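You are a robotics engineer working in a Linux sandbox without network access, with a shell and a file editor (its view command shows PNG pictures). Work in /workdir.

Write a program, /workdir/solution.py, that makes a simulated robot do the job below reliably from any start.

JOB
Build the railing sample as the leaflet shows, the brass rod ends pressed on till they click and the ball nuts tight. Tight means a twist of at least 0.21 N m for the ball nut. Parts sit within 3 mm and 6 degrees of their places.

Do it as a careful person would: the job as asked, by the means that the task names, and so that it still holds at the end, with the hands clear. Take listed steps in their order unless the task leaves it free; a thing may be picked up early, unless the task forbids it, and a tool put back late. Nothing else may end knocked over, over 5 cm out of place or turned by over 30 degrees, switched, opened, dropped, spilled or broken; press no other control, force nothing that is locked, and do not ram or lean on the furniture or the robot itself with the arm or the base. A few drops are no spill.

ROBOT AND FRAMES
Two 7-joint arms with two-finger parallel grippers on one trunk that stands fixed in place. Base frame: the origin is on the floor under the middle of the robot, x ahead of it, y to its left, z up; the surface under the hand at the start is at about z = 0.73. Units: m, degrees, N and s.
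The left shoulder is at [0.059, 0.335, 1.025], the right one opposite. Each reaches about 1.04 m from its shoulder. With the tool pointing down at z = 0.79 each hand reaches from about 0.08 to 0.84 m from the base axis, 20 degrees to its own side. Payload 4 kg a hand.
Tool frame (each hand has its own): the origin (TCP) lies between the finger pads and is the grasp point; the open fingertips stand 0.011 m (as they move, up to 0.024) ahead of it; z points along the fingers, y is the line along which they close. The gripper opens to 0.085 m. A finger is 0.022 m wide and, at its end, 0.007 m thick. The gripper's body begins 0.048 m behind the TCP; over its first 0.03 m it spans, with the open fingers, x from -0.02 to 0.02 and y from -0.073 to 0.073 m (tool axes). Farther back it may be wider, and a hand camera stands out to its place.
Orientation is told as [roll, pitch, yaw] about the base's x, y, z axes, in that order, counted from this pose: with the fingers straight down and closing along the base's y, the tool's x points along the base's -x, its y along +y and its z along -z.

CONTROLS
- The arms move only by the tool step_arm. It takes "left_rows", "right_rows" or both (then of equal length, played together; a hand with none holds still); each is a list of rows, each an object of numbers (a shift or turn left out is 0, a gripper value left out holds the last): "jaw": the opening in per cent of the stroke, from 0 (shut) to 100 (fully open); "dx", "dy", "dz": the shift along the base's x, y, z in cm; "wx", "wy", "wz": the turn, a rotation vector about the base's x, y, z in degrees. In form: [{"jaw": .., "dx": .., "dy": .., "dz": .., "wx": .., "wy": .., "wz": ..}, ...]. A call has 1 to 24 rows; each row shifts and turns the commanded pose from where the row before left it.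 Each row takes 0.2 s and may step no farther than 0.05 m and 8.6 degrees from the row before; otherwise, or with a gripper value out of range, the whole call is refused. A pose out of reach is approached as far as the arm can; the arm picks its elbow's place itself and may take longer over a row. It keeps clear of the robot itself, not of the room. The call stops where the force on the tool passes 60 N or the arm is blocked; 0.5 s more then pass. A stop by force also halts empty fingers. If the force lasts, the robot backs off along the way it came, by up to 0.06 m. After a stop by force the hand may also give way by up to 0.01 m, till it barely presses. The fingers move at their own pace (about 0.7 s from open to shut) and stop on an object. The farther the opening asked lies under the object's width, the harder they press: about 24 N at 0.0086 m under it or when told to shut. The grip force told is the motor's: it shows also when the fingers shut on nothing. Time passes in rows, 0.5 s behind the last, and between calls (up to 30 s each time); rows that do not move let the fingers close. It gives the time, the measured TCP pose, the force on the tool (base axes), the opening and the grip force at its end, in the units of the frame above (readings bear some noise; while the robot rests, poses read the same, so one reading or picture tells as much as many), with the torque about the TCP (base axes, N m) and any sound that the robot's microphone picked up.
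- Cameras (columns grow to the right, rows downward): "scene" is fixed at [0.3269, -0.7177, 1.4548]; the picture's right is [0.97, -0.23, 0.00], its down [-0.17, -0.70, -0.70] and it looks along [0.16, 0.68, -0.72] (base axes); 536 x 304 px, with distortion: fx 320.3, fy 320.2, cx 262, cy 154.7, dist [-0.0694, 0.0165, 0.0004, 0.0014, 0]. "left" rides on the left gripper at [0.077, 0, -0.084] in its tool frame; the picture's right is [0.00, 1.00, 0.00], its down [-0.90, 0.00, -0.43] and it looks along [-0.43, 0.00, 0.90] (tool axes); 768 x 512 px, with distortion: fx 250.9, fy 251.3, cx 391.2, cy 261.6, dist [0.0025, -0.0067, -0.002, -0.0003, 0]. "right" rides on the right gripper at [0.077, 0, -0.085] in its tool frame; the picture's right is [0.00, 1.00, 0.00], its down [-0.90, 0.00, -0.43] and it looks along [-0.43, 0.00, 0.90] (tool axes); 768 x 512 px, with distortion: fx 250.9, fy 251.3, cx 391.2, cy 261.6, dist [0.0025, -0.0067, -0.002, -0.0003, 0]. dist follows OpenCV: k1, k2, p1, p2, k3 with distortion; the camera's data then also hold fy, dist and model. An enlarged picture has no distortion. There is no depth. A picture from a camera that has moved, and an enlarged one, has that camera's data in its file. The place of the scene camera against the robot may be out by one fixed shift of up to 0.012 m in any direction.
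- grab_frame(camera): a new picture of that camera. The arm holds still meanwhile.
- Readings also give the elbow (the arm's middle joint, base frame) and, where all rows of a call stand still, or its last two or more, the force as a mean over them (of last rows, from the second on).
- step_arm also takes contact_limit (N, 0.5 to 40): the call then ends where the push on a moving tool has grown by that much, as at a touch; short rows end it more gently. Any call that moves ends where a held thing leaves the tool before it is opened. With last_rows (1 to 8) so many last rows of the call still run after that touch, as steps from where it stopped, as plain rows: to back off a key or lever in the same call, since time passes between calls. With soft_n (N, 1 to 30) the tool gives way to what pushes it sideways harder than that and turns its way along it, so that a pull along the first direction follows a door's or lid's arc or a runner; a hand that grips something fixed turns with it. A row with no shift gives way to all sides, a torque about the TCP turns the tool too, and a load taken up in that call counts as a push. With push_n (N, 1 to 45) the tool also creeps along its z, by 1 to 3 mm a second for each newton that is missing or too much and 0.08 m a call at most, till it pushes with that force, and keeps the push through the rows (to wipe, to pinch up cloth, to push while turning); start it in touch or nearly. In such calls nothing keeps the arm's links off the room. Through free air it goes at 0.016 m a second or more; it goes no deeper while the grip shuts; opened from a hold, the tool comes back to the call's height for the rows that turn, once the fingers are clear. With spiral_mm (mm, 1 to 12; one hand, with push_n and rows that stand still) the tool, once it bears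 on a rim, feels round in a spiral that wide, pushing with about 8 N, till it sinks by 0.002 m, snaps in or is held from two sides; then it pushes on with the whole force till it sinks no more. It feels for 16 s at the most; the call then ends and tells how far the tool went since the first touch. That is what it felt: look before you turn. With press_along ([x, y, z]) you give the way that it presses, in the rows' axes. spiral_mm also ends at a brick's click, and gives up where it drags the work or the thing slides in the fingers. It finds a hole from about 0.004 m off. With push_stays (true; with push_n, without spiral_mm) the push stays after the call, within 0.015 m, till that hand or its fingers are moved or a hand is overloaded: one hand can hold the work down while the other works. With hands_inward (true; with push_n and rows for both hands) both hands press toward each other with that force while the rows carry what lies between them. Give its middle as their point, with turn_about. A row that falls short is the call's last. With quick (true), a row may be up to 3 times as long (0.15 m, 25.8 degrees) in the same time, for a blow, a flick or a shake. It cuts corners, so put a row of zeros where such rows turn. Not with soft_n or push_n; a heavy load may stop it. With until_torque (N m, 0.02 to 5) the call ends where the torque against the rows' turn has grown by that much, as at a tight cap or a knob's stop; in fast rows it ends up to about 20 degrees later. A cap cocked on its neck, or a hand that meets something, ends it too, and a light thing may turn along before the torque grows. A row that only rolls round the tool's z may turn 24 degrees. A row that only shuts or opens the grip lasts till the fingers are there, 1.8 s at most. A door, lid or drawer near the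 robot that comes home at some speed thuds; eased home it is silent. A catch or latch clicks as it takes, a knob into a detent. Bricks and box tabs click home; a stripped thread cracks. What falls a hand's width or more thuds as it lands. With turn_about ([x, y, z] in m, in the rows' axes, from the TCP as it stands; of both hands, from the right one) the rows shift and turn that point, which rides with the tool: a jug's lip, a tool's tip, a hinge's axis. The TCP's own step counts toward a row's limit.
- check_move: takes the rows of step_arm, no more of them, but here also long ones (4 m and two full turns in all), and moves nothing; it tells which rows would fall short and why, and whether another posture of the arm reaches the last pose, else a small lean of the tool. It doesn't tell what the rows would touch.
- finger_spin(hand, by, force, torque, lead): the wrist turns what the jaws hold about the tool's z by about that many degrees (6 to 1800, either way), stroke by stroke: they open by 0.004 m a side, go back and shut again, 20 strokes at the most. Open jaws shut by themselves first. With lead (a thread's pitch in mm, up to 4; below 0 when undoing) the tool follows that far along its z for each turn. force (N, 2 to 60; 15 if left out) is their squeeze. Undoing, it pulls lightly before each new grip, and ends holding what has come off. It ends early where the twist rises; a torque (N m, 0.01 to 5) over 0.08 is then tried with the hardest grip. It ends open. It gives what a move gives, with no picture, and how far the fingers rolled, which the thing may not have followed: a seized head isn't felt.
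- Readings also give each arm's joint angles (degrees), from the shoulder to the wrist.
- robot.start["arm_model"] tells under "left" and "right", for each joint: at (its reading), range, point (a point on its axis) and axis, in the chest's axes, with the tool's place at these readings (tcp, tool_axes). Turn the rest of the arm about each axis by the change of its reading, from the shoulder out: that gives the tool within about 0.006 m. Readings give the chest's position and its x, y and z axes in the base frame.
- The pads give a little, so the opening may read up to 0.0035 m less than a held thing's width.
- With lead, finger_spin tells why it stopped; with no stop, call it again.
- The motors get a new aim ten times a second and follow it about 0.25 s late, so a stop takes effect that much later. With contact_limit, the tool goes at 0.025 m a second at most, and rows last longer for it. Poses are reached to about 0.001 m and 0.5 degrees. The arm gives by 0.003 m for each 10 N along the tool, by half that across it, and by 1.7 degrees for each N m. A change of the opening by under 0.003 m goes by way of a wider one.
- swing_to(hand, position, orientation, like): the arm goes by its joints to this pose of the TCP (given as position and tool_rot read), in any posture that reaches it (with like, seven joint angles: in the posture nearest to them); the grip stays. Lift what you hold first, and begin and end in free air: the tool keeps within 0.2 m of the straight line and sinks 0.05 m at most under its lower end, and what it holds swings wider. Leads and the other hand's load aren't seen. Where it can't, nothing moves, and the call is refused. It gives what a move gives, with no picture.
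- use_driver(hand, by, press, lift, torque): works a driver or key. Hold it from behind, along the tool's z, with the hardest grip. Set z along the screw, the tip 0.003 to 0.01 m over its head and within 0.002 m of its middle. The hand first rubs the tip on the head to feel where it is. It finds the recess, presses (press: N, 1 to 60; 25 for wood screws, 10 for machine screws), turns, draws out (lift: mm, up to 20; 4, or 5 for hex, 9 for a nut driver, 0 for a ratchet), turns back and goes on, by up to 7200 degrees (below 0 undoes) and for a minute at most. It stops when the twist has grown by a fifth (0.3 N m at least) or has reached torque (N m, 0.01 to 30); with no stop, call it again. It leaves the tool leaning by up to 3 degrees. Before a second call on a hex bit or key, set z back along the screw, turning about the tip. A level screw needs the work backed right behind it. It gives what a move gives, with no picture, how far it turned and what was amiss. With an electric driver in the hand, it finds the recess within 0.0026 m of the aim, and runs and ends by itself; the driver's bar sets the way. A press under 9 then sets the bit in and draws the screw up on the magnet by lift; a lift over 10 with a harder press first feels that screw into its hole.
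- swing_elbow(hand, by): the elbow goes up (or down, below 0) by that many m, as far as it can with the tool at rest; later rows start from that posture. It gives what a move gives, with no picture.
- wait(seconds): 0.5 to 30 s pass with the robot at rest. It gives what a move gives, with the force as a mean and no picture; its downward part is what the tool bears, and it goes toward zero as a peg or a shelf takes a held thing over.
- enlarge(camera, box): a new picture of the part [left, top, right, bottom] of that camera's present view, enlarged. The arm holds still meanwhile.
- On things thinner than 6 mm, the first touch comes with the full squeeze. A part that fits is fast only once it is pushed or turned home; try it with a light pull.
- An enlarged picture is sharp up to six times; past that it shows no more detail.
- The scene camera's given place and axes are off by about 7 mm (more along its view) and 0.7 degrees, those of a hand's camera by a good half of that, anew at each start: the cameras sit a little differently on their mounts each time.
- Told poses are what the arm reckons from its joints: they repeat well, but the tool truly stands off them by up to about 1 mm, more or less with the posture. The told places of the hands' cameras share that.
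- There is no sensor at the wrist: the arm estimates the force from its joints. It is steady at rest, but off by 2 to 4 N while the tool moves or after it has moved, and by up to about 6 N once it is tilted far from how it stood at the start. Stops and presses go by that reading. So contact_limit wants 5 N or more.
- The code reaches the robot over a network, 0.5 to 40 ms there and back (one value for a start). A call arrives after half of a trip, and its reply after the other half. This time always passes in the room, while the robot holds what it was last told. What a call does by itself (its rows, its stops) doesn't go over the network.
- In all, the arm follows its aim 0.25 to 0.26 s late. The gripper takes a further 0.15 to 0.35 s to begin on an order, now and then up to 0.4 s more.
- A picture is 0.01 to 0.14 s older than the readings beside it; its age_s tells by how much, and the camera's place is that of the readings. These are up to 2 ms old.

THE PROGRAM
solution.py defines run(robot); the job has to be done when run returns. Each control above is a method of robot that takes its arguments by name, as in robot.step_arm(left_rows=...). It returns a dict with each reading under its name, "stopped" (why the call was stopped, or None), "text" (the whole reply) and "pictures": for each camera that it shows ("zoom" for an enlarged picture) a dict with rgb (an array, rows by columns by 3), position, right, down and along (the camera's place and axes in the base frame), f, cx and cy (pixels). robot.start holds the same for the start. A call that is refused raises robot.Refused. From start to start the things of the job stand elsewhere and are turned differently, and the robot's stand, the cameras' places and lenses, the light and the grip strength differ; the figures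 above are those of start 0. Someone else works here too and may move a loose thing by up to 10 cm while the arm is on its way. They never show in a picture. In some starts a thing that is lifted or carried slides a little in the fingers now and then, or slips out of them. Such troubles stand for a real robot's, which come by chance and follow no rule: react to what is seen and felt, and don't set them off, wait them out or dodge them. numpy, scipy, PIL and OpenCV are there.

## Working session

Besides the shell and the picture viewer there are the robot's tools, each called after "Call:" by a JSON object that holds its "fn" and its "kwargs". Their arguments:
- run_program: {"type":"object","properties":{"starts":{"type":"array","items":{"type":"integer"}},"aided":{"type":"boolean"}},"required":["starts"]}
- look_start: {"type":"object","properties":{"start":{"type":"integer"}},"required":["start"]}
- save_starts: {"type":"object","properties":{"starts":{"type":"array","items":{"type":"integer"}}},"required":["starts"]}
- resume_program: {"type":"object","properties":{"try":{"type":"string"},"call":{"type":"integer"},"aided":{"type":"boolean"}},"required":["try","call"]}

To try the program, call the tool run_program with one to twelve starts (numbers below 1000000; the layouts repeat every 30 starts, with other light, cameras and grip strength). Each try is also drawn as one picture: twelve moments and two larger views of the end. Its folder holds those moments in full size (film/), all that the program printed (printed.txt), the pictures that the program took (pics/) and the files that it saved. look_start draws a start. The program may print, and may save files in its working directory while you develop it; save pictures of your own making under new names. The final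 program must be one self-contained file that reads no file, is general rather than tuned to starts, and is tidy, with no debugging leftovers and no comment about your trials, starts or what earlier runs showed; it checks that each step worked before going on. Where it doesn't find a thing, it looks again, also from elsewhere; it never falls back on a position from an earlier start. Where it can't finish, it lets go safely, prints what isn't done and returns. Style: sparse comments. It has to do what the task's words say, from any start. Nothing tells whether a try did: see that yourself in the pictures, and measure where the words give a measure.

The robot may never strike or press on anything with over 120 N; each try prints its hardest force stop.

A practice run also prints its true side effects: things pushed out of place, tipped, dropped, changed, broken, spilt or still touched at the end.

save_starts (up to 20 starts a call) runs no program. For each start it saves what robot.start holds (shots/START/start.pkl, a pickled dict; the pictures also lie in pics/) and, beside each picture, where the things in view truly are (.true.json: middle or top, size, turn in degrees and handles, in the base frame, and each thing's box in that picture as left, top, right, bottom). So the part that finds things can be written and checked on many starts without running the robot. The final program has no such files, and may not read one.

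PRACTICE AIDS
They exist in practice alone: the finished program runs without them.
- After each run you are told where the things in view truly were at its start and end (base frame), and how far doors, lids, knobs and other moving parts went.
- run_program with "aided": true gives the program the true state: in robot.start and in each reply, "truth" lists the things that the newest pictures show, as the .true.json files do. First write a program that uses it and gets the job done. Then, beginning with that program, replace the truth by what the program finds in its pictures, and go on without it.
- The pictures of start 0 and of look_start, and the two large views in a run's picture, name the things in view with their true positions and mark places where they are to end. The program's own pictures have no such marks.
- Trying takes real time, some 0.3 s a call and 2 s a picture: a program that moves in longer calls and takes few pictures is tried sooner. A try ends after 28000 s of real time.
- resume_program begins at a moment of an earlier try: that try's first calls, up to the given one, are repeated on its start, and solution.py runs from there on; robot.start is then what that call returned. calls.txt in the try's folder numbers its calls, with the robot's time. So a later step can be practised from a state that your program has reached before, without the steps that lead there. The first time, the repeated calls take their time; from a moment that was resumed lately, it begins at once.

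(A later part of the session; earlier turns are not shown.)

```bash
cd /workdir; cat dev/k_find.py; cat dev/k_parts.py; cat dev/tail.py; cat dev/mk.sh; cat dev/pm.sh
```

```text
CELL = 2 * MM
PARTS = {'post': 2, 'cover': 2, 'rod': 3, 'end': 3, 'neck': 2, 'rail': 1, 'washer': 2, 'nut': 2}
# Ways to rest on a level, the usual one first: a tilt about y, and the turn after which it looks the same from above.
RESTS = {'post': [(0, 90), (90, 180)], 'cover': [(0, 90), (90, 360), (180, 90)], 'rod': [(91.1, 360)],
         'end': [(0, 0), (90, 180)], 'neck': [(0, 0), (90, 180)], 'rail': [(0, 180)],
         'washer': [(0, 0), (90, 360), (180, 0)], 'nut': [(0, 0), (76, 360)], 'full rack': [(0, 180)], 'block': [(0, 90)]}


class Thing:
    """A part or fixture; it is plain if it rests squarely on a known level."""

    def __init__(self, kind, T, score=1.0, plain=True):
        self.kind, self.shape, self.T, self.score, self.plain = kind, SHAPES[kind], T, score, plain
        self.grip, self.failures = None, 0

    @property
    def middle(self):
        return apply(self.T, self.shape.middle)

    @property
    def cloud(self):
        return np.vstack([apply(self.T, self.shape.cloud), self.middle])

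    def box(self, margin):
        corners = self.shape.corners
        return apply(self.T, corners + margin * np.sign(corners - self.shape.middle))


def about(point, R):
    return pose(point, R) @ pose(-np.asarray(point))


def resting(shape, R, xy, level):
    """The pose with the middle over xy and the lowest point on the level."""
    return pose(np.r_[xy - (R @ shape.middle)[:2], level - (shape.vertices @ R[2]).min()], R)


def inside(thing, points):
    """How far within the edge of the mat or the plate points lie."""
    return (thing.shape.high[:2] - np.abs((points[..., :2] - thing.T[:2, 3]) @ thing.T[:2, :2])).min(axis=-1)


class Ground:
    """The levels on which things lie."""

    def __init__(self, mat, plate):
        self.mat, self.plate = mat, plate

    def height(self, points):
        return np.select([inside(self.plate, points) > -3 * MM, inside(self.mat, points) > -2 * MM], [PLATE + 2.5 * MM, MAT], TABLE)

    def bears(self, level, points, margin):
        if level == TABLE:
            return inside(self.mat, points) < margin
        return inside(self.plate if level == PLATE else self.mat, points) > -margin


def rests(kind):
    """The tilts, periods and levels at which a kind may rest, the usual one first."""
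    stands = {'rod': [(90, 360, RAISED)], 'washer': [(0, 0, RAISED)]}
    return stands.get(kind, []) + [(*rest, level) for rest, level in product(RESTS[kind], (MAT, TABLE, PLATE))]


def twins(kind, T, close=False):
    """Poses that are easily taken for this one."""
    if kind == 'post':
        ends = [T] if T[2, 2] > 0.7 else [T, T @ about([0, 0, POST_TOP / 2], turn(Y, 180))]
        return [U @ pose(R=turn(Z, angle)) for U in ends for angle in (0, 90)]
    if kind == 'full rack':
        return [T, T @ pose(R=turn(Z, 180))]
    flips = kind == 'rod' or close and kind in ('cover', 'washer', 'end')
    return [T, T @ about(SHAPES[kind].middle, turn(Y, 180))] if flips else [T]


def colour_fits(views, kind, T):
    """From 0 to 1, how well the colour of its top suits the thing."""
    cloud = apply(T, SHAPES[kind].cloud)
    top = cloud[cloud[:, 2] >= np.percentile(cloud[:, 2], 75) - MM]
    colours = [sample(view.rgb, view.project(top[shown])) for view in views if (shown := view.shows(top)).any()]
    r, _, b = np.vstack(colours + [[90, 90, 90]]).astype(float).T
    warmth = b / (r + 1)
    if kind in ('neck', 'end'):
        return min(np.mean((warmth < 0.42)[b < 200]) / 0.2, 1)
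    if kind == 'block':
        return min(np.mean((warmth > 0.35) & (warmth < 0.72)) / 0.5, 1)
    return min(np.mean((warmth > 0.68) | (r < 60)) / 0.5, 1)


def weigh(views, kind, T, slant=0, close=False):
    """Fits a guess, which may be tilted by so many degrees, to the pictures that show it and scores it."""
    shape = SHAPES[kind]
    views = [view for view in views if view.shows(apply(T, shape.corners)).any()]
    if not views:
        return Thing(kind, T, 0.0)
    span, reaches = ((7, 1), (2.5, 1.5, 1, 0.7)) if close else ((4.5, 1.5), (4, 2.5, 1.5))
    T = seek(views, shape, [T], grid(span, span, None) * MM, 0.7 * span[1] * MM if close else MM)
    things = []
    for T in twins(kind, T, close):
        T = fit(views, shape, T, pose(apply(T, shape.middle)), (2, 2, 0.15 + slant / 2, 0.1 + slant, 0.1 + slant, 3), reaches)
        clutter = 0 if close else max(np.mean([view.clutter(shape, T) for view in views]), 0)
        score = (support(views, shape, T) - 0.6 * clutter) * (1 + colour_fits(views, kind, T)) / 2
        things.append(Thing(kind, T, score, not slant))
    return max(things, key=lambda thing: thing.score + 0.025 * thing.T[2, 2])


def study(views, thing, ground):
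    """Tries all the ways in which a thing may rest where it is."""
    kind, shape, middle = thing.kind, thing.shape, thing.middle
    axis = thing.T[:3, 0 if abs(thing.T[2, 2]) > 0.7 else 2]
    heading, shifts = np.degrees(np.arctan2(axis[1], axis[0])), grid((12, 1.5), (12, 1.5), None) * MM
    square = []
    for tilt, period, level in rests(kind):
        if ground.bears(level, middle, 0.02):
            yaws = heading + np.arange(0, period + 1, 10 if shape.radius < 0.05 else 90)
            poses = [resting(shape, turn(Z, yaw) @ turn(Y, tilt), middle[:2], level) for yaw in yaws]
            square.append(weigh(views, kind, seek(views, shape, poses, shifts, MM), close=True))
    square.sort(key=lambda guess: -guess.score)
    slope = min(15, np.degrees(0.012 / shape.radius))
    tips = [np.eye(3)] + [turn(unit(direction), slope) for direction in ring(1, 0, 8)]
    tipped, shifts = [], grid((6, 1.5), (6, 1.5), (9, 3)) * MM
    for guess in [thing] + square[:2]:
        T = seek(views, shape, [about(guess.middle, R) @ guess.T for R in tips], shifts, MM)
        tipped.append(weigh(views, kind, T, 6, close=True))
    return max(square + tipped, key=lambda guess: guess.score + 0.06 * guess.plain)


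def locate(view, frame, T, reach):
    """The pose of the plate, which may have slid this far; frame holds the shapes that ride on it. None if it doesn't show."""
    step = max(reach / 36, MM)
    turns = np.linspace(-1, 1, 3 + 2 * int(reach / 0.012)) * min(reach / 0.006, 25)
    shifts = grid((reach, step), (reach, step), None)
    poses = [T @ pose(R=turn(Z, angle)) for angle in turns]
    scores = np.array([sum(np.multiply(*view.agreement(shape, U @ local, shifts, 0.7 * step)) for shape, local in frame) for U in poses])
    best, shift = np.unravel_index(scores.argmax(), scores.shape)
    T, plate = shifted(poses[best], shifts[shift]), SHAPES['plate']
    T = fit([view], plate, T, T, (2, 2, 0.05, 0.01, 0.01, 1), (2 + step / MM, 1.5, 1, 0.7))
    return T if support([view], plate, T) > 0.25 else None


def spot_plate(views):
    """The plate's rough pose, by the red label on it."""
    shape, shifts, best, least = SHAPES['plate'], grid((30, 2), (30, 2), None) * MM, None, 0.1
    for view in views:
        r, g, b = view.rgb.astype(float).transpose(2, 0, 1)
        red = (r > 1.7 * g) & (r > 1.6 * b) & (r > 60) & (b > 0.7 * g)
        _, _, stats, centres = cv2.connectedComponentsWithStats(red.astype(np.uint8))
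        for spot in view.on_level(centres[1:][stats[1:, 4] > 25], PLATE) + 0.025 * X:
            if 0.2 < spot[0] < 0.8 and abs(spot[1]) < 0.5:
                scores = np.multiply(*view.agreement(shape, pose(spot), shifts, 1.5 * MM))
                if scores.max() > least:
                    best, least = pose(spot + shifts[scores.argmax()]), scores.max()
    return best


def calibrate(views, fingers, tool, plate):
    """A camera's error of mounting and the plate's pose, from pictures of the plate and of the open fingers."""
    shape, shifts = SHAPES['plate'], grid((24, 1.5), (24, 1.5), None) * MM
    turned = [plate @ pose(R=turn(Z, yaw)) for yaw in range(-9, 10, 3)]
    seen = np.median([seek([view], shape, turned, shifts, MM) for view in views], axis=0)
    plate = pose(seen[:3, 3], turn(Z, np.degrees(np.arctan2(seen[1, 0], seen[0, 0]))))
    sigma = np.r_[4 * MM, 4 * MM, 7 * MM, [0.007] * 3, 5 * MM, 5 * MM, 0.5 * MM, 1e-3, 1e-3, 0.03]
    mount, far = np.eye(4), [(view, shape) for view in views]
    for sights, reaches in ((far, (8, 6, 5, 4, 3, 2, 1.5)), (far + [(fingers, OPEN_PADS)], (2.5, 2, 1.5, 1, 0.8))):
        for view, _ in sights:
            view.T = view.told @ mount

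        def model(x):
            return [view.T @ inv(view.T @ nudge(x)) @ (tool if view is fingers else plate @ nudge(x[6:])) for view, _ in sights]

        x, quality = adjust(sights, model, sigma, np.multiply(reaches, MM))
        mount, plate = mount @ nudge(x), plate @ nudge(x[6:])
    for view in views:
        view.T = view.told @ mount
    return mount, plate, quality


def blank(mask, points):
    cv2.fillConvexPoly(mask, cv2.convexHull(points.round().astype(np.int32)), 0)


class Chart:
    """Pictures laid on a level of the bench, as seen from straight above."""

    def __init__(self, views, ground, low, high):
        self.views, self.ground, self.low = [copy(view) for view in views], ground, np.asarray(low)
        self.size = tuple(((high - self.low) / CELL).round().astype(int).tolist())
        self.places = self.low + np.dstack(np.meshgrid(*map(np.arange, self.size))) * CELL
        self.free = np.ones(self.size[::-1], np.uint8)
        blurs = [(0.4 * CELL * view.f / (view.eye[2] - MAT)) ** 2 - 1 for view in views]
        self.tones = [cv2.GaussianBlur(view.tone, (0, 0), np.sqrt(blur)) if blur > 0.5 else view.tone for view, blur in zip(views, blurs)]
        self.open = [np.pad(np.ones(view.size[::-1] - 6, np.float32), 3) for view in views]
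        for view, mask in zip(views, self.open):
            for shape, T in view.hands:
                for local in (apply(inv(view.T) @ T, solid) for solid in shape.solids):
                    if (local[:, 2] > 0.01).all():
                        blank(mask, view.pixels(local))

    def explain(self, thing):
        """Takes a thing that is known out of the search."""
        for view in self.views:
            view.blockers = view.blockers + [(thing.shape, thing.T)]
        for solid in thing.shape.solids:
            footprint = apply(thing.T, solid)[:, None, :2] + ring(4 * MM, 0, 8)[:, :2]
            blank(self.free, (footprint.reshape(-1, 2) - self.low) / CELL)

    def vacant(self, thing):
        u, v = np.clip((thing.middle[:2] - self.low) / CELL, 0, np.array(self.size) - 1).astype(int)
        return self.free[v, u]

    def edges(self, z):
        total, weight = 0.0, 0.6
        for view, *images in zip(self.views, self.open, self.tones):
            H = inv(view.T)[:3] @ [[CELL, 0, self.low[0]], [0, CELL, self.low[1]], [0, 0, z], [0, 0, 1]]
            H[:2] = view.f * H[:2] + np.outer(view.centre, H[2])
            shown, tone = (cv2.warpPerspective(image, H, self.size, flags=cv2.INTER_LINEAR | cv2.WARP_INVERSE_MAP)
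                           for image in images)
            total, weight = total + directions(tone, 10 * view.grain) * shown[..., None], weight + shown[..., None]
        field = total / weight * self.free[..., None]
        return field - cv2.blur(field, (11, 11))

    def guesses(self, shape, tilt, period, level, count):
        """The poses at which the outline from above best meets the edges."""
        borne = self.ground.bears(level, self.places, 0.01) & (self.free > 0)
        if borne.sum() < 2000:
            return []
        T = resting(shape, tilt, np.zeros(2), level)
        points, tangents = shape.contour(apply(inv(T), [0, 0, level + 0.6]), 400)
        points, normals = apply(T, points), np.cross(tangents @ tilt.T, Z)
        half = int(np.linalg.norm(points[:, :2], axis=1).max() / CELL) + 2
        field = np.pad(self.edges(np.median(points[:, 2])), ((half, half), (half, half), (0, 0)))
        best, which = np.zeros(self.size[::-1], np.float32), np.zeros(self.size[::-1])
        for yaw in np.linspace(0, period, 1 + int(np.radians(period) * half / 2.2), endpoint=False):
            R, template = turn(Z, yaw)[:2].T, np.zeros((2 * half + 1, 2 * half + 1, 2), np.float32)
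            u, v = (half + points @ R / CELL).round().astype(int).T
            np.add.at(template, (v, u), pattern(normals @ R))
            score = cv2.matchTemplate(field, template, cv2.TM_CCORR)
            which[score > best], best = yaw, np.maximum(score, best)
        peaks = (best == ndimage.maximum_filter(best, 9)) & (best > 0.05) & borne
        order = np.argsort(-best[peaks])[:count]
        return [resting(shape, turn(Z, yaw) @ tilt, xy, level) for xy, yaw in zip(self.places[peaks][order], which[peaks][order])]

    def search(self, wanted, known):
        """Finds so many things of each kind: first the plain ones, then the faint ones and those that rest oddly."""
        found = []
        for thing in known:
            self.explain(thing)
        for ways, enough in ((1, 0.62), (1, 0.44), (None, 0.4), (None, 0.2)):
            candidates = []
            for kind, count in wanted.items():
                missing = count - sum(thing.kind == kind for thing in found)
                for tilt, period, level in rests(kind)[:ways] if missing else ():
                    guesses = self.guesses(SHAPES[kind], turn(Y, tilt), period, level, missing + 4)
                    candidates += [weigh(self.views, kind, T, 0 if ways else 5) for T in guesses]
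            for thing in sorted(candidates, key=lambda thing: -thing.score):
                if thing.score > enough and self.vacant(thing) and sum(other.kind == thing.kind for other in found) < wanted[thing.kind]:
                    found.append(thing)
                    self.explain(thing)
        return found


def furnish(views, plate):
    """The mat and the leaflet behind it."""
    shape = SHAPES['mat']
    mat = seek(views, shape, [plate @ pose([0, 0, MAT - PLATE], turn(Z, yaw)) for yaw in np.arange(-4, 4.1)],
               grid((80, 4), (80, 4), None) * MM, 3 * MM)
    mat = fit(views, shape, mat, mat, (5, 5, 0.1, 0.01, 0.01, 1), (6, 3))
    behind = [mat @ pose([shape.high[0] + 0.07, 0, TABLE - MAT + 2 * MM], turn(Z, yaw)) for yaw in range(-24, 25, 2)]
    leaflet = seek(views, SHAPES['leaflet'], behind, grid((68, 4), (140, 4), None) * MM, 3 * MM)
    return Thing('mat', mat), Thing('leaflet', fit(views, SHAPES['leaflet'], leaflet, leaflet, (5, 8, 1, 0.2, 2, 2), (8, 5, 3, 2)))


def rounded(half, radius, z):
    corner = ring(radius, z, 16)[:5] + [half - radius, half - radius, 0]
    return np.vstack([corner @ turn(Z, angle).T for angle in (0, 90, 180, 270)])


def bore(z, radius, x):
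    return loop(ring(radius, 0, 24)[:, [2, 0, 1]] + [x, 0, z])


TABLE, MAT, RAISED, PLATE = 0.730, 0.742, 0.750, 0.754
SPAN, HOLES, POST_TOP, STUD_TOP = 0.080, (0.055, 0.088, 0.121), 0.150, 0.202
ROD_LENGTH = 0.1995
WIDTHS = {'post': 0.030, 'cover': 0.052, 'rod': 0.010, 'end': 0.020, 'neck': 0.0255, 'rail': 0.040, 'washer': 0.036, 'nut': 0.034}

SHAPES = {
    'plate': Shape(blocks=[prism(rect(36.8, 128.9, -1), rect(36.8, 128.9, 0))] +
                          [prism(rect(12.6, 12.6, 0, 0, y), rect(12.6, 12.6, 36, 0, y), rect(10.1, 10.1, 38.2, 0, y))
                           for y in (80, -80)],
                   marks=[loop(rect(8, 30, 1, -25))]),
    'mat': Shape(bodies=[np.vstack([rect(199.5, 429.7, z) for z in (-1, 0)])]),
    'leaflet': Shape(bodies=[[(x, y, z) for x, z in ((0, 0), (144, 260), (170, 0)) for y in (211, -211)]]),
    'rack': Shape(bodies=[np.vstack([rect(85, 5, z, 0, y) for z in (0, 12)]) for y in (65, -65)]),
    'block': Shape(bodies=[np.vstack([rect(11.8, 11.8, z) for z in (0, 12)])]),
    'post': Shape(bodies=[lathe((3.7, 150), (3.7, 201.2), (3, 202))],
                  blocks=[prism(rect(14.8, 14.8, 0), rect(14.8, 14.8, 150))],
                  marks=[bore(z, 5.4, x) for z in (55, 88, 121) for x in (14.8, -14.8)]),
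    'cover': Shape(bodies=[np.vstack([rounded(26, 3.4, 0), rounded(26, 3.4, 8.9), rounded(24.6, 2.4, 10.3)]),
                           np.vstack([rounded(21.5, 3.2, 10.3), rounded(21.5, 3.2, 13), rounded(20.5, 2.2, 14)])],
                   marks=[loop(rect(15.5, 15.5, z)) for z in (0, 14, 14)]),
    'rod': Shape(bodies=[lathe((8.8, 0), (8.8, -2.7), (6.8, -4.5), (2.5, -5.4)), lathe((4.95, 0), (4.95, 189.2), (3.7, 190)),
                         lathe((3, 190), (3, 198.7), (2.3, 199.5))]),
    'end': Shape(bodies=[lathe((8.2, 0), (9.85, 1.5), (9.85, 15.2), (9.3, 17.3), (8.1, 19.1), (6.3, 20.4), (3.5, 21.2))]),
    'neck': Shape(bodies=[lathe((11.8, 0), (12.55, 1.9), (12.9, 3.2), (12.9, 10.8), (12.55, 12.1), (11.8, 14))],
                  marks=[loop(ring(radius, z)) for radius in (5.35, 11.8) for z in (0, 14)]),
    'rail': Shape(blocks=[prism(rect(124.7, 19.9, 0), rect(124.7, 19.9, 19.7))],
                  marks=[loop(ring(5.3, z) + [x, 0, 0]) for x in (80, -80) for z in (0, 19.7)]),
    'washer': Shape(bodies=[lathe((18.05, 0), (18.05, 5.6), (17, 6.8), (13.5, 8.8))],
                    marks=[loop(ring(5.4, 8.8)), loop(ring(13.5, 8.8)), loop(ring(5.4, 0))]),
    'nut': Shape(bodies=[lathe(*[(17 * np.sin(a), 25.1 + 17 * np.cos(a)) for a in np.linspace(0.05, 2.6, 14)]),
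                         lathe((10.6, 0), (10.6, 9))]),
}
SLOTS = [pose([x, 0.1, 0.017], turn(X, 90)) for x in (-0.06, 0, 0.06)]
SHAPES['full rack'] = Shape(bodies=[body / MM for body in SHAPES['rack'].bodies] +
                                   [apply(slot, body) / MM for slot in SLOTS for body in SHAPES['rod'].bodies])
PAD_EDGE = [(6.05 + 4.8 * np.cos(a), 5.9 + 4.8 * np.sin(a)) for a in np.linspace(0, np.pi / 2, 6)] + [(10.85, -26.7)]
OPEN_PADS = Shape(bodies=[[(0.4 + side * x, finger * y, z) for x, z in PAD_EDGE for side in (1, -1) for y in (42.5, 49.15)]
                          for finger in (1, -1)])


def grid(*spans):
    """All points of a lattice; each span is (half width, step) or None."""
    axes = [np.arange(-(span[0] // span[1]), span[0] // span[1] + 1) * span[1] if span else [0.0] for span in spans]
    return np.array(np.meshgrid(*axes, indexing='ij')).reshape(len(spans), -1).T


# ---- development tail ----
import pickle as _pk, time as _tm, traceback as _tb, builtins as _bi
_LOG, _PH, _ST = [], [], {}
_f = open('log.txt', 'w')
_NAME = {'post': 'square post', 'rail': 'handrail', 'rod': 'cross rod', 'cover': 'square cover', 'washer': 'stepped washer', 'nut': 'ball nut', 'neck': 'brass neck', 'end': 'brass rod end'}
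np.set_printoptions(precision=1, suppress=True, linewidth=200)
def _say(*a):
    J = _ST.get('job')
    _bi.print(f"{J.link.reading['t']:6.0f} c{_ST.get('calls', 0)} p{len(_PH)}" if J else '', *a, file=_f, flush=True)
def print(*a):
    _bi.print(*a); _say('PRINT', *a)
def _err(kind, T):
    same = [u for u in _ST.get('truth', []) if u['name'] == _NAME.get(kind)]
    if not same: return ''
    c = apply(T, SHAPES[kind].middle); u = min(same, key=lambda u: np.linalg.norm(c - u['centre']))
    return f"err {(c - u['centre']) / MM} tilt {np.degrees(np.arccos(np.clip(T[2, 2], -1, 1))):.0f}/{u['tilt']}"
def _snap(J): return [(t.kind, t.T.copy()) for t in J.things]
def _wrap(owner, name, after):
    old = getattr(owner, name) if not isinstance(owner, dict) else owner[name]
    def new(*a, **k):
        pre = after(None, *a, **k) if after.__code__.co_varnames[0] == 'both' else None
        r = old(*a, **k)
        after((pre, r) if after.__code__.co_varnames[0] == 'both' else r, *a, **k)
        return r
    owner.__setitem__(name, new) if isinstance(owner, dict) else setattr(owner, name, new)
def _call(r, link, control, **k):
    _ST['calls'] = _ST.get('calls', 0) + 1
    if r.get('truth'): _ST['truth'] = r['truth']
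    extra = [l[:170] for l in r['text'].split('\n') if l.startswith(('heard', 'stopped')) and 'changed by as much' not in l or 'first touch' in l]
    if extra: _say('  reply', extra)
_wrap(Link, 'call', _call)
def _photo(v, arm, points):
    v.n = len(_PH); _PH.append(dict(side=arm.side, T=arm.T, op=float(arm.read('opening')), mount=arm.mount, told=v.told, f=v.f, centre=v.centre, truth=_ST.get('truth'), things=_snap(_ST['job']), call=_ST['calls']))
_wrap(Arm, 'photo', _photo)
def _weigh(r, views, kind, T, slant=0, close=False):
    if close and not _ST.get('study'):
        _say('  weigh', kind, [v.n for v in views], f'{r.score:.2f} moved', (r.middle - apply(T, r.shape.middle)) / MM, _err(kind, r.T))
        _LOG.append(('weigh', [v.n for v in views], kind, T, slant, r.T, r.score))
_wrap(globals(), 'weigh', _weigh)
def _study(both, views, thing, mat):
    _ST['study'] = both is None
    if both:
        r = both[1]; _say('  study', thing.kind, [v.n for v in views], f'{r.score:.2f}', r.plain, _err(r.kind, r.T)); _LOG.append(('study', [v.n for v in views], thing.kind, thing.T, mat.plate.T, r.T, r.score))
_wrap(globals(), 'study', _study)
def _regrip(r, view, tool, thing):
    d = r @ inv(thing.grip); c = thing.shape.middle
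    _say('  regrip', thing.kind, view.n, 'shift', (apply(r, c) - apply(thing.grip, c)) / MM, 'turn', np.degrees(rotvec(d[:3, :3])), f'sup {support([view], thing.shape, tool @ thing.grip):.2f}>{support([view], thing.shape, tool @ r):.2f}', _err(thing.kind, tool @ r))
    _LOG.append(('regrip', [view.n], thing.kind, thing.grip, tool, r))
_wrap(globals(), 'regrip', _regrip)
def _gauge(both, J, arm, *a):
    if both is None: return J.plate.T.copy()
    old, v = both
    _say('  gauge', arm.side, v.n, 'moved', (J.plate.T - old)[:2, 3] / MM, f'yaw {np.degrees(J.plate.T[1, 0]):.2f} sup {support([v.among(J.others(J.plate))], J.plate.shape, J.plate.T):.2f}',
         *[f"top {(apply(t.T, [0, 0, .15]) - apply(J.place(*k), [0, 0, .15]))[:2] / MM}" for k, t in J.built.items() if k[0] == 'post'])
    _LOG.append(('gauge', [v.n], old, J.plate.T))
_wrap(Bench, 'gauge', _gauge)
_wrap(Bench, 'shown', lambda r, J, view, thing: _say('  shown', thing.kind, view.n, f'{r:.2f}', _err(thing.kind, thing.T)))
_wrap(Job, 'advance', lambda r, J, arm, T, way, *a, **k: _say('  advance', r, f'gap {(T[:3, 3] - arm.T[:3, 3]) @ way / MM:.1f} off', (arm.T - T)[:3, 3] / MM, 'F', arm.read('wrist_force'), 'stop' * bool(J.link.reading['stopped'])))
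_wrap(Job, 'twist', lambda r, J, arm: _say(f'  twist {r:.2f}'))
_wrap(Job, 'squeeze', lambda r, J, way, d: _say(f'  squeeze {d / MM:.0f} gap {(J.left.T - J.right.T)[1, 3] / MM:.1f}', J.left.read('wrist_force')[1], J.right.read('wrist_force')[1]))
_wrap(Job, 'plan', lambda r, J, arm, thing, course, spare=False: _say('  plan', arm.side, thing.kind, 'spare' * spare, thing.middle / MM, r and (round(r.cost), round(float(np.degrees(np.arccos(-r.grip[2, 2])))), len(r.options), round(r.opening / MM))))
_wrap(Bench, 'hunt', lambda r, J, kind: _say('  hunt', kind, [(t.kind, round(t.score, 2), _err(t.kind, t.T)) for t in J.loose if t.kind == kind]))
_wrap(Bench, 'tune', lambda r, J, arm, plate: _say('  tune', arm.side, arm.mount[:3, 3] / MM, r[0] is not None and r[0][:3, 3] / MM, bool(r[1])))
_wrap(Bench, 'explore', lambda r, J: _say('  found', ' '.join(f'{t.kind}{t.score:.2f}' + '~' * (not t.plain) for t in J.loose), 'lacking', J.lacking()))
_wrap(Arm, 'unwind', lambda r, arm, *a: _say('  UNWIND', arm.side))
def _install(both, J, kind, index):
    if both is None:
        _say('INSTALL', kind, index, f'cpu {_tm.process_time():.0f}')
        if (kind, index) == _UNTIL: raise KeyboardInterrupt
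    else: _pk.dump(dict(log=_LOG, photos=_PH, mat=J.mat.T), open('log.pkl', 'wb'))
_wrap(Job, 'install', _install)
_wrap(Job, '__init__', lambda r, J, robot: _ST.update(job=J))
_run = run
def run(robot):
    try: _run(robot)
    except KeyboardInterrupt: pass
    except Exception: _say(_tb.format_exc()); _bi.print(_tb.format_exc()[-600:])
    _say(f'END cpu {_tm.process_time():.0f}'); _pk.dump(dict(log=_LOG, photos=_PH, mat=_ST['job'].mat.T), open('log.pkl', 'wb'))
cd /workdir/dev
cat k_kin.py k_vis.py k_parts.py k_find.py k_arm.py k_bench.py k_job.py > clean.py
if [ "$1" = clean ]; then cp clean.py ../solution.py; else (cat clean.py; echo "_UNTIL = $1"; cat tail.py) > ../solution.py; fi
python -m pyflakes clean.py 2>/dev/null || python -c "compile(open('clean.py').read(),'x','exec')"; wc -l clean.py
export OMP_NUM_THREADS=1 OPENBLAS_NUM_THREADS=1
cd /workdir/dev; echo $@ | tr ' ' '\n' | timeout 570 xargs -P2 -I{} sh -c 'python mock.py {} > /tmp/m{}.txt 2>&1'
for s in $@; do grep -v "sample is built" /tmp/m$s.txt | awk '!seen[$0]++' | cut -c1-260; done
```

```bash
cd /workdir; sh dev/mk.sh None
```

```text
1714 clean.py
```

Call:
{"fn": "run_program", "kwargs": {"starts": [0,1,3,4,7,9], "aided": true}}

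```text
start 0: the program ran to its end; ended at 1169 s after 611 calls; force stops 0; side effects: none; picture: runs/024_start0/film.png
truly, at the start (base frame, m): square post middle [0.348, -0.026, 0.843], turned 15.0 degrees; square cover middle [0.532, 0.13, 0.749], turned -117.0 degrees; brass neck middle [0.284, -0.382, 0.749], turned -96.0 degrees; stepped washer middle [0.383, -0.19, 0.754], turned -90.0 degrees; square post middle [0.533, 0.025, 0.843], turned 174.0 degrees; square cover middle [0.553, 0.383, 0.749], turned 132.0 degrees; brass neck middle [0.225, -0.073, 0.749], turned -98.0 degrees; stepped washer middle [0.383, -0.26, 0.754], turned -90.0 degrees; handrail middle [0.288, 0.01, 0.752], turned -90.0 degrees; cross rod middle [0.307, 0.298, 0.759], turned 0.0 degrees; cross rod middle [0.367, 0.298, 0.759], turned 0.0 degrees; cross rod middle [0.427, 0.298, 0.759], turned 0.0 degrees; ball nut middle [0.585, -0.138, 0.763], turned 171.0 degrees; ball nut middle [0.462, -0.31, 0.763], turned -136.0 degrees; brass rod end middle [0.288, -0.224, 0.752], turned 14.0 degrees; brass rod end middle [0.608, -0.3, 0.752], turned -60.0 degrees
truly, at the end (base frame, m): square post middle [0.428, 0.09, 0.855], turned -90.0 degrees; square cover middle [0.428, 0.09, 0.761], turned -90.0 degrees; brass neck middle [0.427, -0.069, 0.911], turned -145.0 degrees; stepped washer middle [0.427, 0.09, 0.942], turned -124.0 degrees; square post middle [0.427, -0.07, 0.855], turned 89.0 degrees; square cover middle [0.428, -0.07, 0.761], turned -90.0 degrees; brass neck middle [0.427, 0.09, 0.911], turned -69.0 degrees; stepped washer middle [0.428, -0.07, 0.942], turned -95.0 degrees; handrail middle [0.427, 0.01, 0.928], turned -90.0 degrees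; cross rod middle [0.427, 0.008, 0.874], turned 0.0 degrees; cross rod middle [0.427, 0.008, 0.808], turned 0.0 degrees; cross rod middle [0.427, 0.008, 0.841], turned 0.0 degrees; ball nut middle [0.427, -0.07, 0.968], turned -171.0 degrees; ball nut middle [0.428, 0.09, 0.968], turned 141.0 degrees; brass rod end middle [0.427, -0.096, 0.841], turned 0.0 degrees; brass rod end middle [0.427, -0.096, 0.874], turned 0.0 degrees
cover 1: the cover does not lie as it seemed to
end 2: the end slipped out
the sample is built

start 1: the program ran to its end; ended at 903 s after 342 calls; force stops 0; side effects: none; picture: runs/024_start1/film.png
truly, at the start (base frame, m): square post middle [0.539, -0.325, 0.843], turned 37.0 degrees; square cover middle [0.614, 0.278, 0.749], turned -64.0 degrees; brass neck middle [0.608, -0.025, 0.749], turned -26.0 degrees; stepped washer middle [0.483, -0.14, 0.754], turned -90.0 degrees; square post middle [0.395, -0.261, 0.843], turned -6.0 degrees; square cover middle [0.638, 0.397, 0.749], turned 100.0 degrees; brass neck middle [0.664, 0.098, 0.749], turned 0.0 degrees; stepped washer middle [0.483, -0.21, 0.754], turned -90.0 degrees; handrail middle [0.357, 0.047, 0.752], turned 99.0 degrees; cross rod middle [0.407, 0.348, 0.759], turned 0.0 degrees; cross rod middle [0.467, 0.348, 0.759], turned 0.0 degrees; cross rod middle [0.527, 0.348, 0.759], turned 0.0 degrees; ball nut middle [0.695, 0.027, 0.763], turned -59.0 degrees; ball nut middle [0.663, -0.056, 0.763], turned -116.0 degrees; brass rod end middle [0.365, -0.311, 0.752], turned -109.0 degrees; brass rod end middle [0.69, -0.17, 0.752], turned -77.0 degrees
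truly, at the end (base frame, m): square post middle [0.528, 0.14, 0.855], turned 90.0 degrees; square cover middle [0.614, 0.278, 0.749], turned -64.0 degrees; brass neck middle [0.608, -0.025, 0.749], turned -26.0 degrees; stepped washer middle [0.483, -0.14, 0.754], turned -90.0 degrees; square post middle [0.504, 0.023, 0.769], turned -68.0 degrees; square cover middle [0.638, 0.397, 0.749], turned 100.0 degrees; brass neck middle [0.664, 0.098, 0.749], turned 0.0 degrees; stepped washer middle [0.483, -0.21, 0.754], turned -90.0 degrees; handrail middle [0.357, 0.047, 0.752], turned 99.0 degrees; cross rod middle [0.407, 0.348, 0.759], turned 0.0 degrees; cross rod middle [0.467, 0.348, 0.759], turned 0.0 degrees; cross rod middle [0.527, 0.348, 0.759], turned 0.0 degrees; ball nut middle [0.695, 0.027, 0.763], turned -59.0 degrees; ball nut middle [0.663, -0.056, 0.763], turned -116.0 degrees; brass rod end middle [0.365, -0.311, 0.752], turned -109.0 degrees; brass rod end middle [0.69, -0.17, 0.752], turned -77.0 degrees
post 1: the post slipped out
post 2: there is no way to grip the post
post 2: there is no way to grip the post
post 2: there is no way to grip the post
post 2: there is no way to grip the post
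post 2: there is no way to grip the post
post 2: there is no way to grip the post
post 2: the post is not where it seemed to be
post 2: the post is not where it seemed to be
post 2: the post is not where it seemed to be
post 2: the post is not where it seemed to be
post 2: the post is not where it seemed to be
post 2: the post is not where it seemed to be
post 2 could not be fitted
not done: post 2, cover 1, cover 2, rod 1, rod 2, rod 3, end 1, end 2, end 3, neck 1, neck 2, rail 1, washer 1, washer 2, nut 1, nut 2

start 3: the program ran to its end; ended at 1155 s after 611 calls; force stops 0; side effects: none; picture: runs/024_start3/film.png
truly, at the start (base frame, m): square post middle [0.501, -0.524, 0.747], turned 180.0 degrees; square cover middle [0.573, 0.174, 0.749], turned -38.0 degrees; brass neck middle [0.624, -0.181, 0.749], turned -106.0 degrees; stepped washer middle [0.433, -0.14, 0.754], turned -90.0 degrees; square post middle [0.343, -0.239, 0.843], turned -150.0 degrees; square cover middle [0.617, 0.328, 0.749], turned 178.0 degrees; brass neck middle [0.581, -0.284, 0.749], turned 87.0 degrees; stepped washer middle [0.433, -0.21, 0.754], turned -90.0 degrees; handrail middle [0.295, 0.245, 0.752], turned 93.0 degrees; cross rod middle [0.357, 0.348, 0.759], turned 0.0 degrees; cross rod middle [0.417, 0.348, 0.759], turned 0.0 degrees; cross rod middle [0.477, 0.348, 0.759], turned 0.0 degrees; ball nut middle [0.573, -0.066, 0.763], turned 102.0 degrees; ball nut middle [0.352, -0.36, 0.763], turned 12.0 degrees; brass rod end middle [0.545, -0.22, 0.752], turned -173.0 degrees; brass rod end middle [0.431, -0.356, 0.752], turned -174.0 degrees
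truly, at the end (base frame, m): square post middle [0.476, -0.026, 0.855], turned -93.0 degrees; square cover middle [0.476, -0.026, 0.761], turned 87.0 degrees; brass neck middle [0.482, 0.134, 0.911], turned -56.0 degrees; stepped washer middle [0.476, -0.026, 0.942], turned -78.0 degrees; square post middle [0.483, 0.134, 0.855], turned -93.0 degrees; square cover middle [0.483, 0.134, 0.761], turned -3.0 degrees; brass neck middle [0.476, -0.026, 0.911], turned 86.0 degrees; stepped washer middle [0.482, 0.134, 0.942], turned -90.0 degrees; handrail middle [0.479, 0.055, 0.928], turned 88.0 degrees; cross rod middle [0.479, 0.052, 0.808], turned -3.0 degrees; cross rod middle [0.479, 0.052, 0.841], turned -3.0 degrees; cross rod middle [0.479, 0.052, 0.874], turned -2.0 degrees; ball nut middle [0.483, 0.134, 0.968], turned -175.0 degrees; ball nut middle [0.476, -0.025, 0.968], turned 112.0 degrees; brass rod end middle [0.475, -0.052, 0.808], turned 178.0 degrees; brass rod end middle [0.474, -0.052, 0.841], turned 178.0 degrees
neck 1: the fingers missed the neck
neck 2: the neck is not where it seemed to be
the sample is built

start 4: the program ran to its end; ended at 791 s after 476 calls; force stops 0; side effects: none; picture: runs/024_start4/film.png
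truly, at the start (base frame, m): square post middle [0.379, -0.397, 0.843], turned 114.0 degrees; square cover middle [0.537, 0.038, 0.749], turned -147.0 degrees; brass neck middle [0.226, -0.196, 0.749], turned -77.0 degrees; stepped washer middle [0.383, -0.19, 0.754], turned -90.0 degrees; square post middle [0.435, -0.325, 0.843], turned -3.0 degrees; square cover middle [0.527, 0.126, 0.749], turned 64.0 degrees; brass neck middle [0.504, -0.067, 0.749], turned -95.0 degrees; stepped washer middle [0.383, -0.26, 0.754], turned -90.0 degrees; handrail middle [0.301, 0.043, 0.752], turned 111.0 degrees; cross rod middle [0.307, 0.297, 0.759], turned 0.0 degrees; cross rod middle [0.367, 0.297, 0.759], turned 0.0 degrees; cross rod middle [0.427, 0.297, 0.759], turned 0.0 degrees; ball nut middle [0.236, -0.246, 0.763], turned 149.0 degrees; ball nut middle [0.712, -0.307, 0.745], turned 79.0 degrees; brass rod end middle [0.441, -0.419, 0.752], turned 122.0 degrees; brass rod end middle [0.47, -0.232, 0.752], turned -109.0 degrees
truly, at the end (base frame, m): square post middle [0.431, 0.046, 0.855], turned -1.0 degrees; square cover middle [0.43, 0.047, 0.761], turned 89.0 degrees; brass neck middle [0.226, -0.196, 0.749], turned -77.0 degrees; stepped washer middle [0.383, -0.19, 0.754], turned -90.0 degrees; square post middle [0.429, -0.114, 0.855], turned -91.0 degrees; square cover middle [0.428, -0.114, 0.761], turned 180.0 degrees; brass neck middle [0.504, -0.067, 0.749], turned -95.0 degrees; stepped washer middle [0.383, -0.26, 0.754], turned -90.0 degrees; handrail middle [0.301, 0.043, 0.752], turned 111.0 degrees; cross rod middle [0.428, 0.219, 0.759], turned -1.0 degrees; cross rod middle [0.535, 0.209, 0.749], turned 2.0 degrees; cross rod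 middle [0.554, 0.009, 0.749], turned -174.0 degrees; ball nut middle [0.236, -0.246, 0.763], turned 149.0 degrees; ball nut middle [0.712, -0.307, 0.745], turned 79.0 degrees; brass rod end middle [0.441, -0.419, 0.752], turned 122.0 degrees; brass rod end middle [0.47, -0.232, 0.752], turned -109.0 degrees
rod 1: the rod would not go home
rod 1: the rod would not go home
rod 1: the rod would not go home
rod 1: the fingers missed the rod
rod 1: the rod cannot be placed in this grip
rod 1: the rod would not go home
rod 1: there is no way to grip the rod
rod 1: there is no way to grip the rod
rod 1: the fingers missed the rod
rod 1: the rod would not go home
rod 1: the rod does not lie as it seemed to
rod 1: the rod would not go home
rod 1 could not be fitted
not done: rod 1, rod 2, rod 3, end 1, end 2, end 3, neck 1, neck 2, rail 1, washer 1, washer 2, nut 1, nut 2

start 7: the program ran to its end; ended at 746 s after 289 calls; force stops 0; side effects: none; picture: runs/024_start7/film.png
truly, at the start (base frame, m): square post middle [0.418, -0.155, 0.843], turned 170.0 degrees; square cover middle [0.37, 0.174, 0.749], turned -105.0 degrees; brass neck middle [0.353, -0.132, 0.749], turned -173.0 degrees; stepped washer middle [0.483, -0.14, 0.754], turned -90.0 degrees; square post middle [0.643, -0.335, 0.843], turned -114.0 degrees; square cover middle [0.678, 0.421, 0.749], turned -37.0 degrees; brass neck middle [0.536, -0.257, 0.749], turned 90.0 degrees; stepped washer middle [0.483, -0.21, 0.754], turned -90.0 degrees; handrail middle [0.629, 0.063, 0.752], turned 77.0 degrees; cross rod middle [0.407, 0.348, 0.759], turned 0.0 degrees; cross rod middle [0.467, 0.348, 0.759], turned 0.0 degrees; cross rod middle [0.527, 0.348, 0.759], turned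 0.0 degrees; ball nut middle [0.725, -0.232, 0.751], turned 12.0 degrees; ball nut middle [0.334, -0.255, 0.763], turned -61.0 degrees; brass rod end middle [0.458, -0.004, 0.752], turned -116.0 degrees; brass rod end middle [0.7, -0.127, 0.752], turned -125.0 degrees
truly, at the end (base frame, m): square post middle [0.551, -0.067, 0.773], turned -57.0 degrees; square cover middle [0.37, 0.174, 0.749], turned -105.0 degrees; brass neck middle [0.353, -0.132, 0.749], turned -173.0 degrees; stepped washer middle [0.489, -0.164, 0.751], turned -114.0 degrees; square post middle [0.528, 0.14, 0.855], turned -90.0 degrees; square cover middle [0.678, 0.421, 0.749], turned -37.0 degrees; brass neck middle [0.536, -0.257, 0.749], turned 90.0 degrees; stepped washer middle [0.483, -0.21, 0.754], turned -90.0 degrees; handrail middle [0.629, 0.063, 0.752], turned 77.0 degrees; cross rod middle [0.407, 0.348, 0.759], turned 0.0 degrees; cross rod middle [0.467, 0.348, 0.759], turned 0.0 degrees; cross rod middle [0.527, 0.348, 0.759], turned 0.0 degrees; ball nut middle [0.725, -0.232, 0.751], turned 12.0 degrees; ball nut middle [0.334, -0.255, 0.763], turned -61.0 degrees; brass rod end middle [0.458, -0.004, 0.752], turned -116.0 degrees; brass rod end middle [0.7, -0.127, 0.752], turned -125.0 degrees
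post 1: the post slipped out
post 2: there is no way to grip the post
post 2: there is no way to grip the post
post 2: there is no way to grip the post
post 2: the post is not where it seemed to be
post 2: there is no way to grip the post
post 2: there is no way to grip the post
post 2: the post is not where it seemed to be
post 2: there is no way to grip the post
post 2: the post is not where it seemed to be
post 2: the post is not where it seemed to be
post 2: there is no way to grip the post
post 2: there is no way to grip the post
post 2 could not be fitted
not done: post 2, cover 1, cover 2, rod 1, rod 2, rod 3, end 1, end 2, end 3, neck 1, neck 2, rail 1, washer 1, washer 2, nut 1, nut 2

start 9: the program ran to its end; ended at 1351 s after 669 calls; force stops 0; side effects: none; picture: runs/024_start9/film.png
truly, at the start (base frame, m): square post middle [0.432, -0.47, 0.843], turned 179.0 degrees; square cover middle [0.725, 0.224, 0.746], turned -68.0 degrees; brass neck middle [0.683, -0.409, 0.749], turned -52.0 degrees; stepped washer middle [0.483, -0.29, 0.754], turned -90.0 degrees; square post middle [0.642, -0.205, 0.843], turned -69.0 degrees; square cover middle [0.661, -0.083, 0.749], turned 82.0 degrees; brass neck middle [0.454, -0.236, 0.749], turned 35.0 degrees; stepped washer middle [0.483, -0.36, 0.754], turned -90.0 degrees; handrail middle [0.388, -0.09, 0.752], turned -90.0 degrees; cross rod middle [0.407, 0.197, 0.759], turned 0.0 degrees; cross rod middle [0.467, 0.197, 0.759], turned 0.0 degrees; cross rod middle [0.527, 0.197, 0.759], turned 0.0 degrees; ball nut middle [0.375, -0.452, 0.763], turned -94.0 degrees; ball nut middle [0.555, -0.395, 0.763], turned 13.0 degrees; brass rod end middle [0.439, -0.079,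 0.752], turned 74.0 degrees; brass rod end middle [0.334, -0.395, 0.752], turned 58.0 degrees
truly, at the end (base frame, m): square post middle [0.529, -0.011, 0.855], turned -90.0 degrees; square cover middle [0.528, -0.171, 0.761], turned 0.0 degrees; brass neck middle [0.529, -0.17, 0.911], turned -47.0 degrees; stepped washer middle [0.529, -0.012, 0.942], turned -104.0 degrees; square post middle [0.529, -0.17, 0.855], turned -91.0 degrees; square cover middle [0.529, -0.011, 0.761], turned 0.0 degrees; brass neck middle [0.528, -0.01, 0.911], turned 34.0 degrees; stepped washer middle [0.53, -0.171, 0.942], turned -58.0 degrees; handrail middle [0.53, -0.09, 0.928], turned -90.0 degrees; cross rod middle [0.529, -0.093, 0.808], turned 0.0 degrees; cross rod middle [0.529, -0.092, 0.841], turned 0.0 degrees; cross rod middle [0.529, -0.093, 0.874], turned 0.0 degrees; ball nut middle [0.529, -0.17, 0.968], turned -15.0 degrees; ball nut middle [0.529, -0.011, 0.968], turned 107.0 degrees; brass rod end middle [0.529, -0.196, 0.841], turned 0.0 degrees; brass rod end middle [0.529, -0.197, 0.808], turned 180.0 degrees
cover 2: the cover does not lie as it seemed to
cover 2: there is no way to grip the cover
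cover 2: the cover is not where it seemed to be
rod 3: the rod cannot be placed in this grip
the sample is built
```

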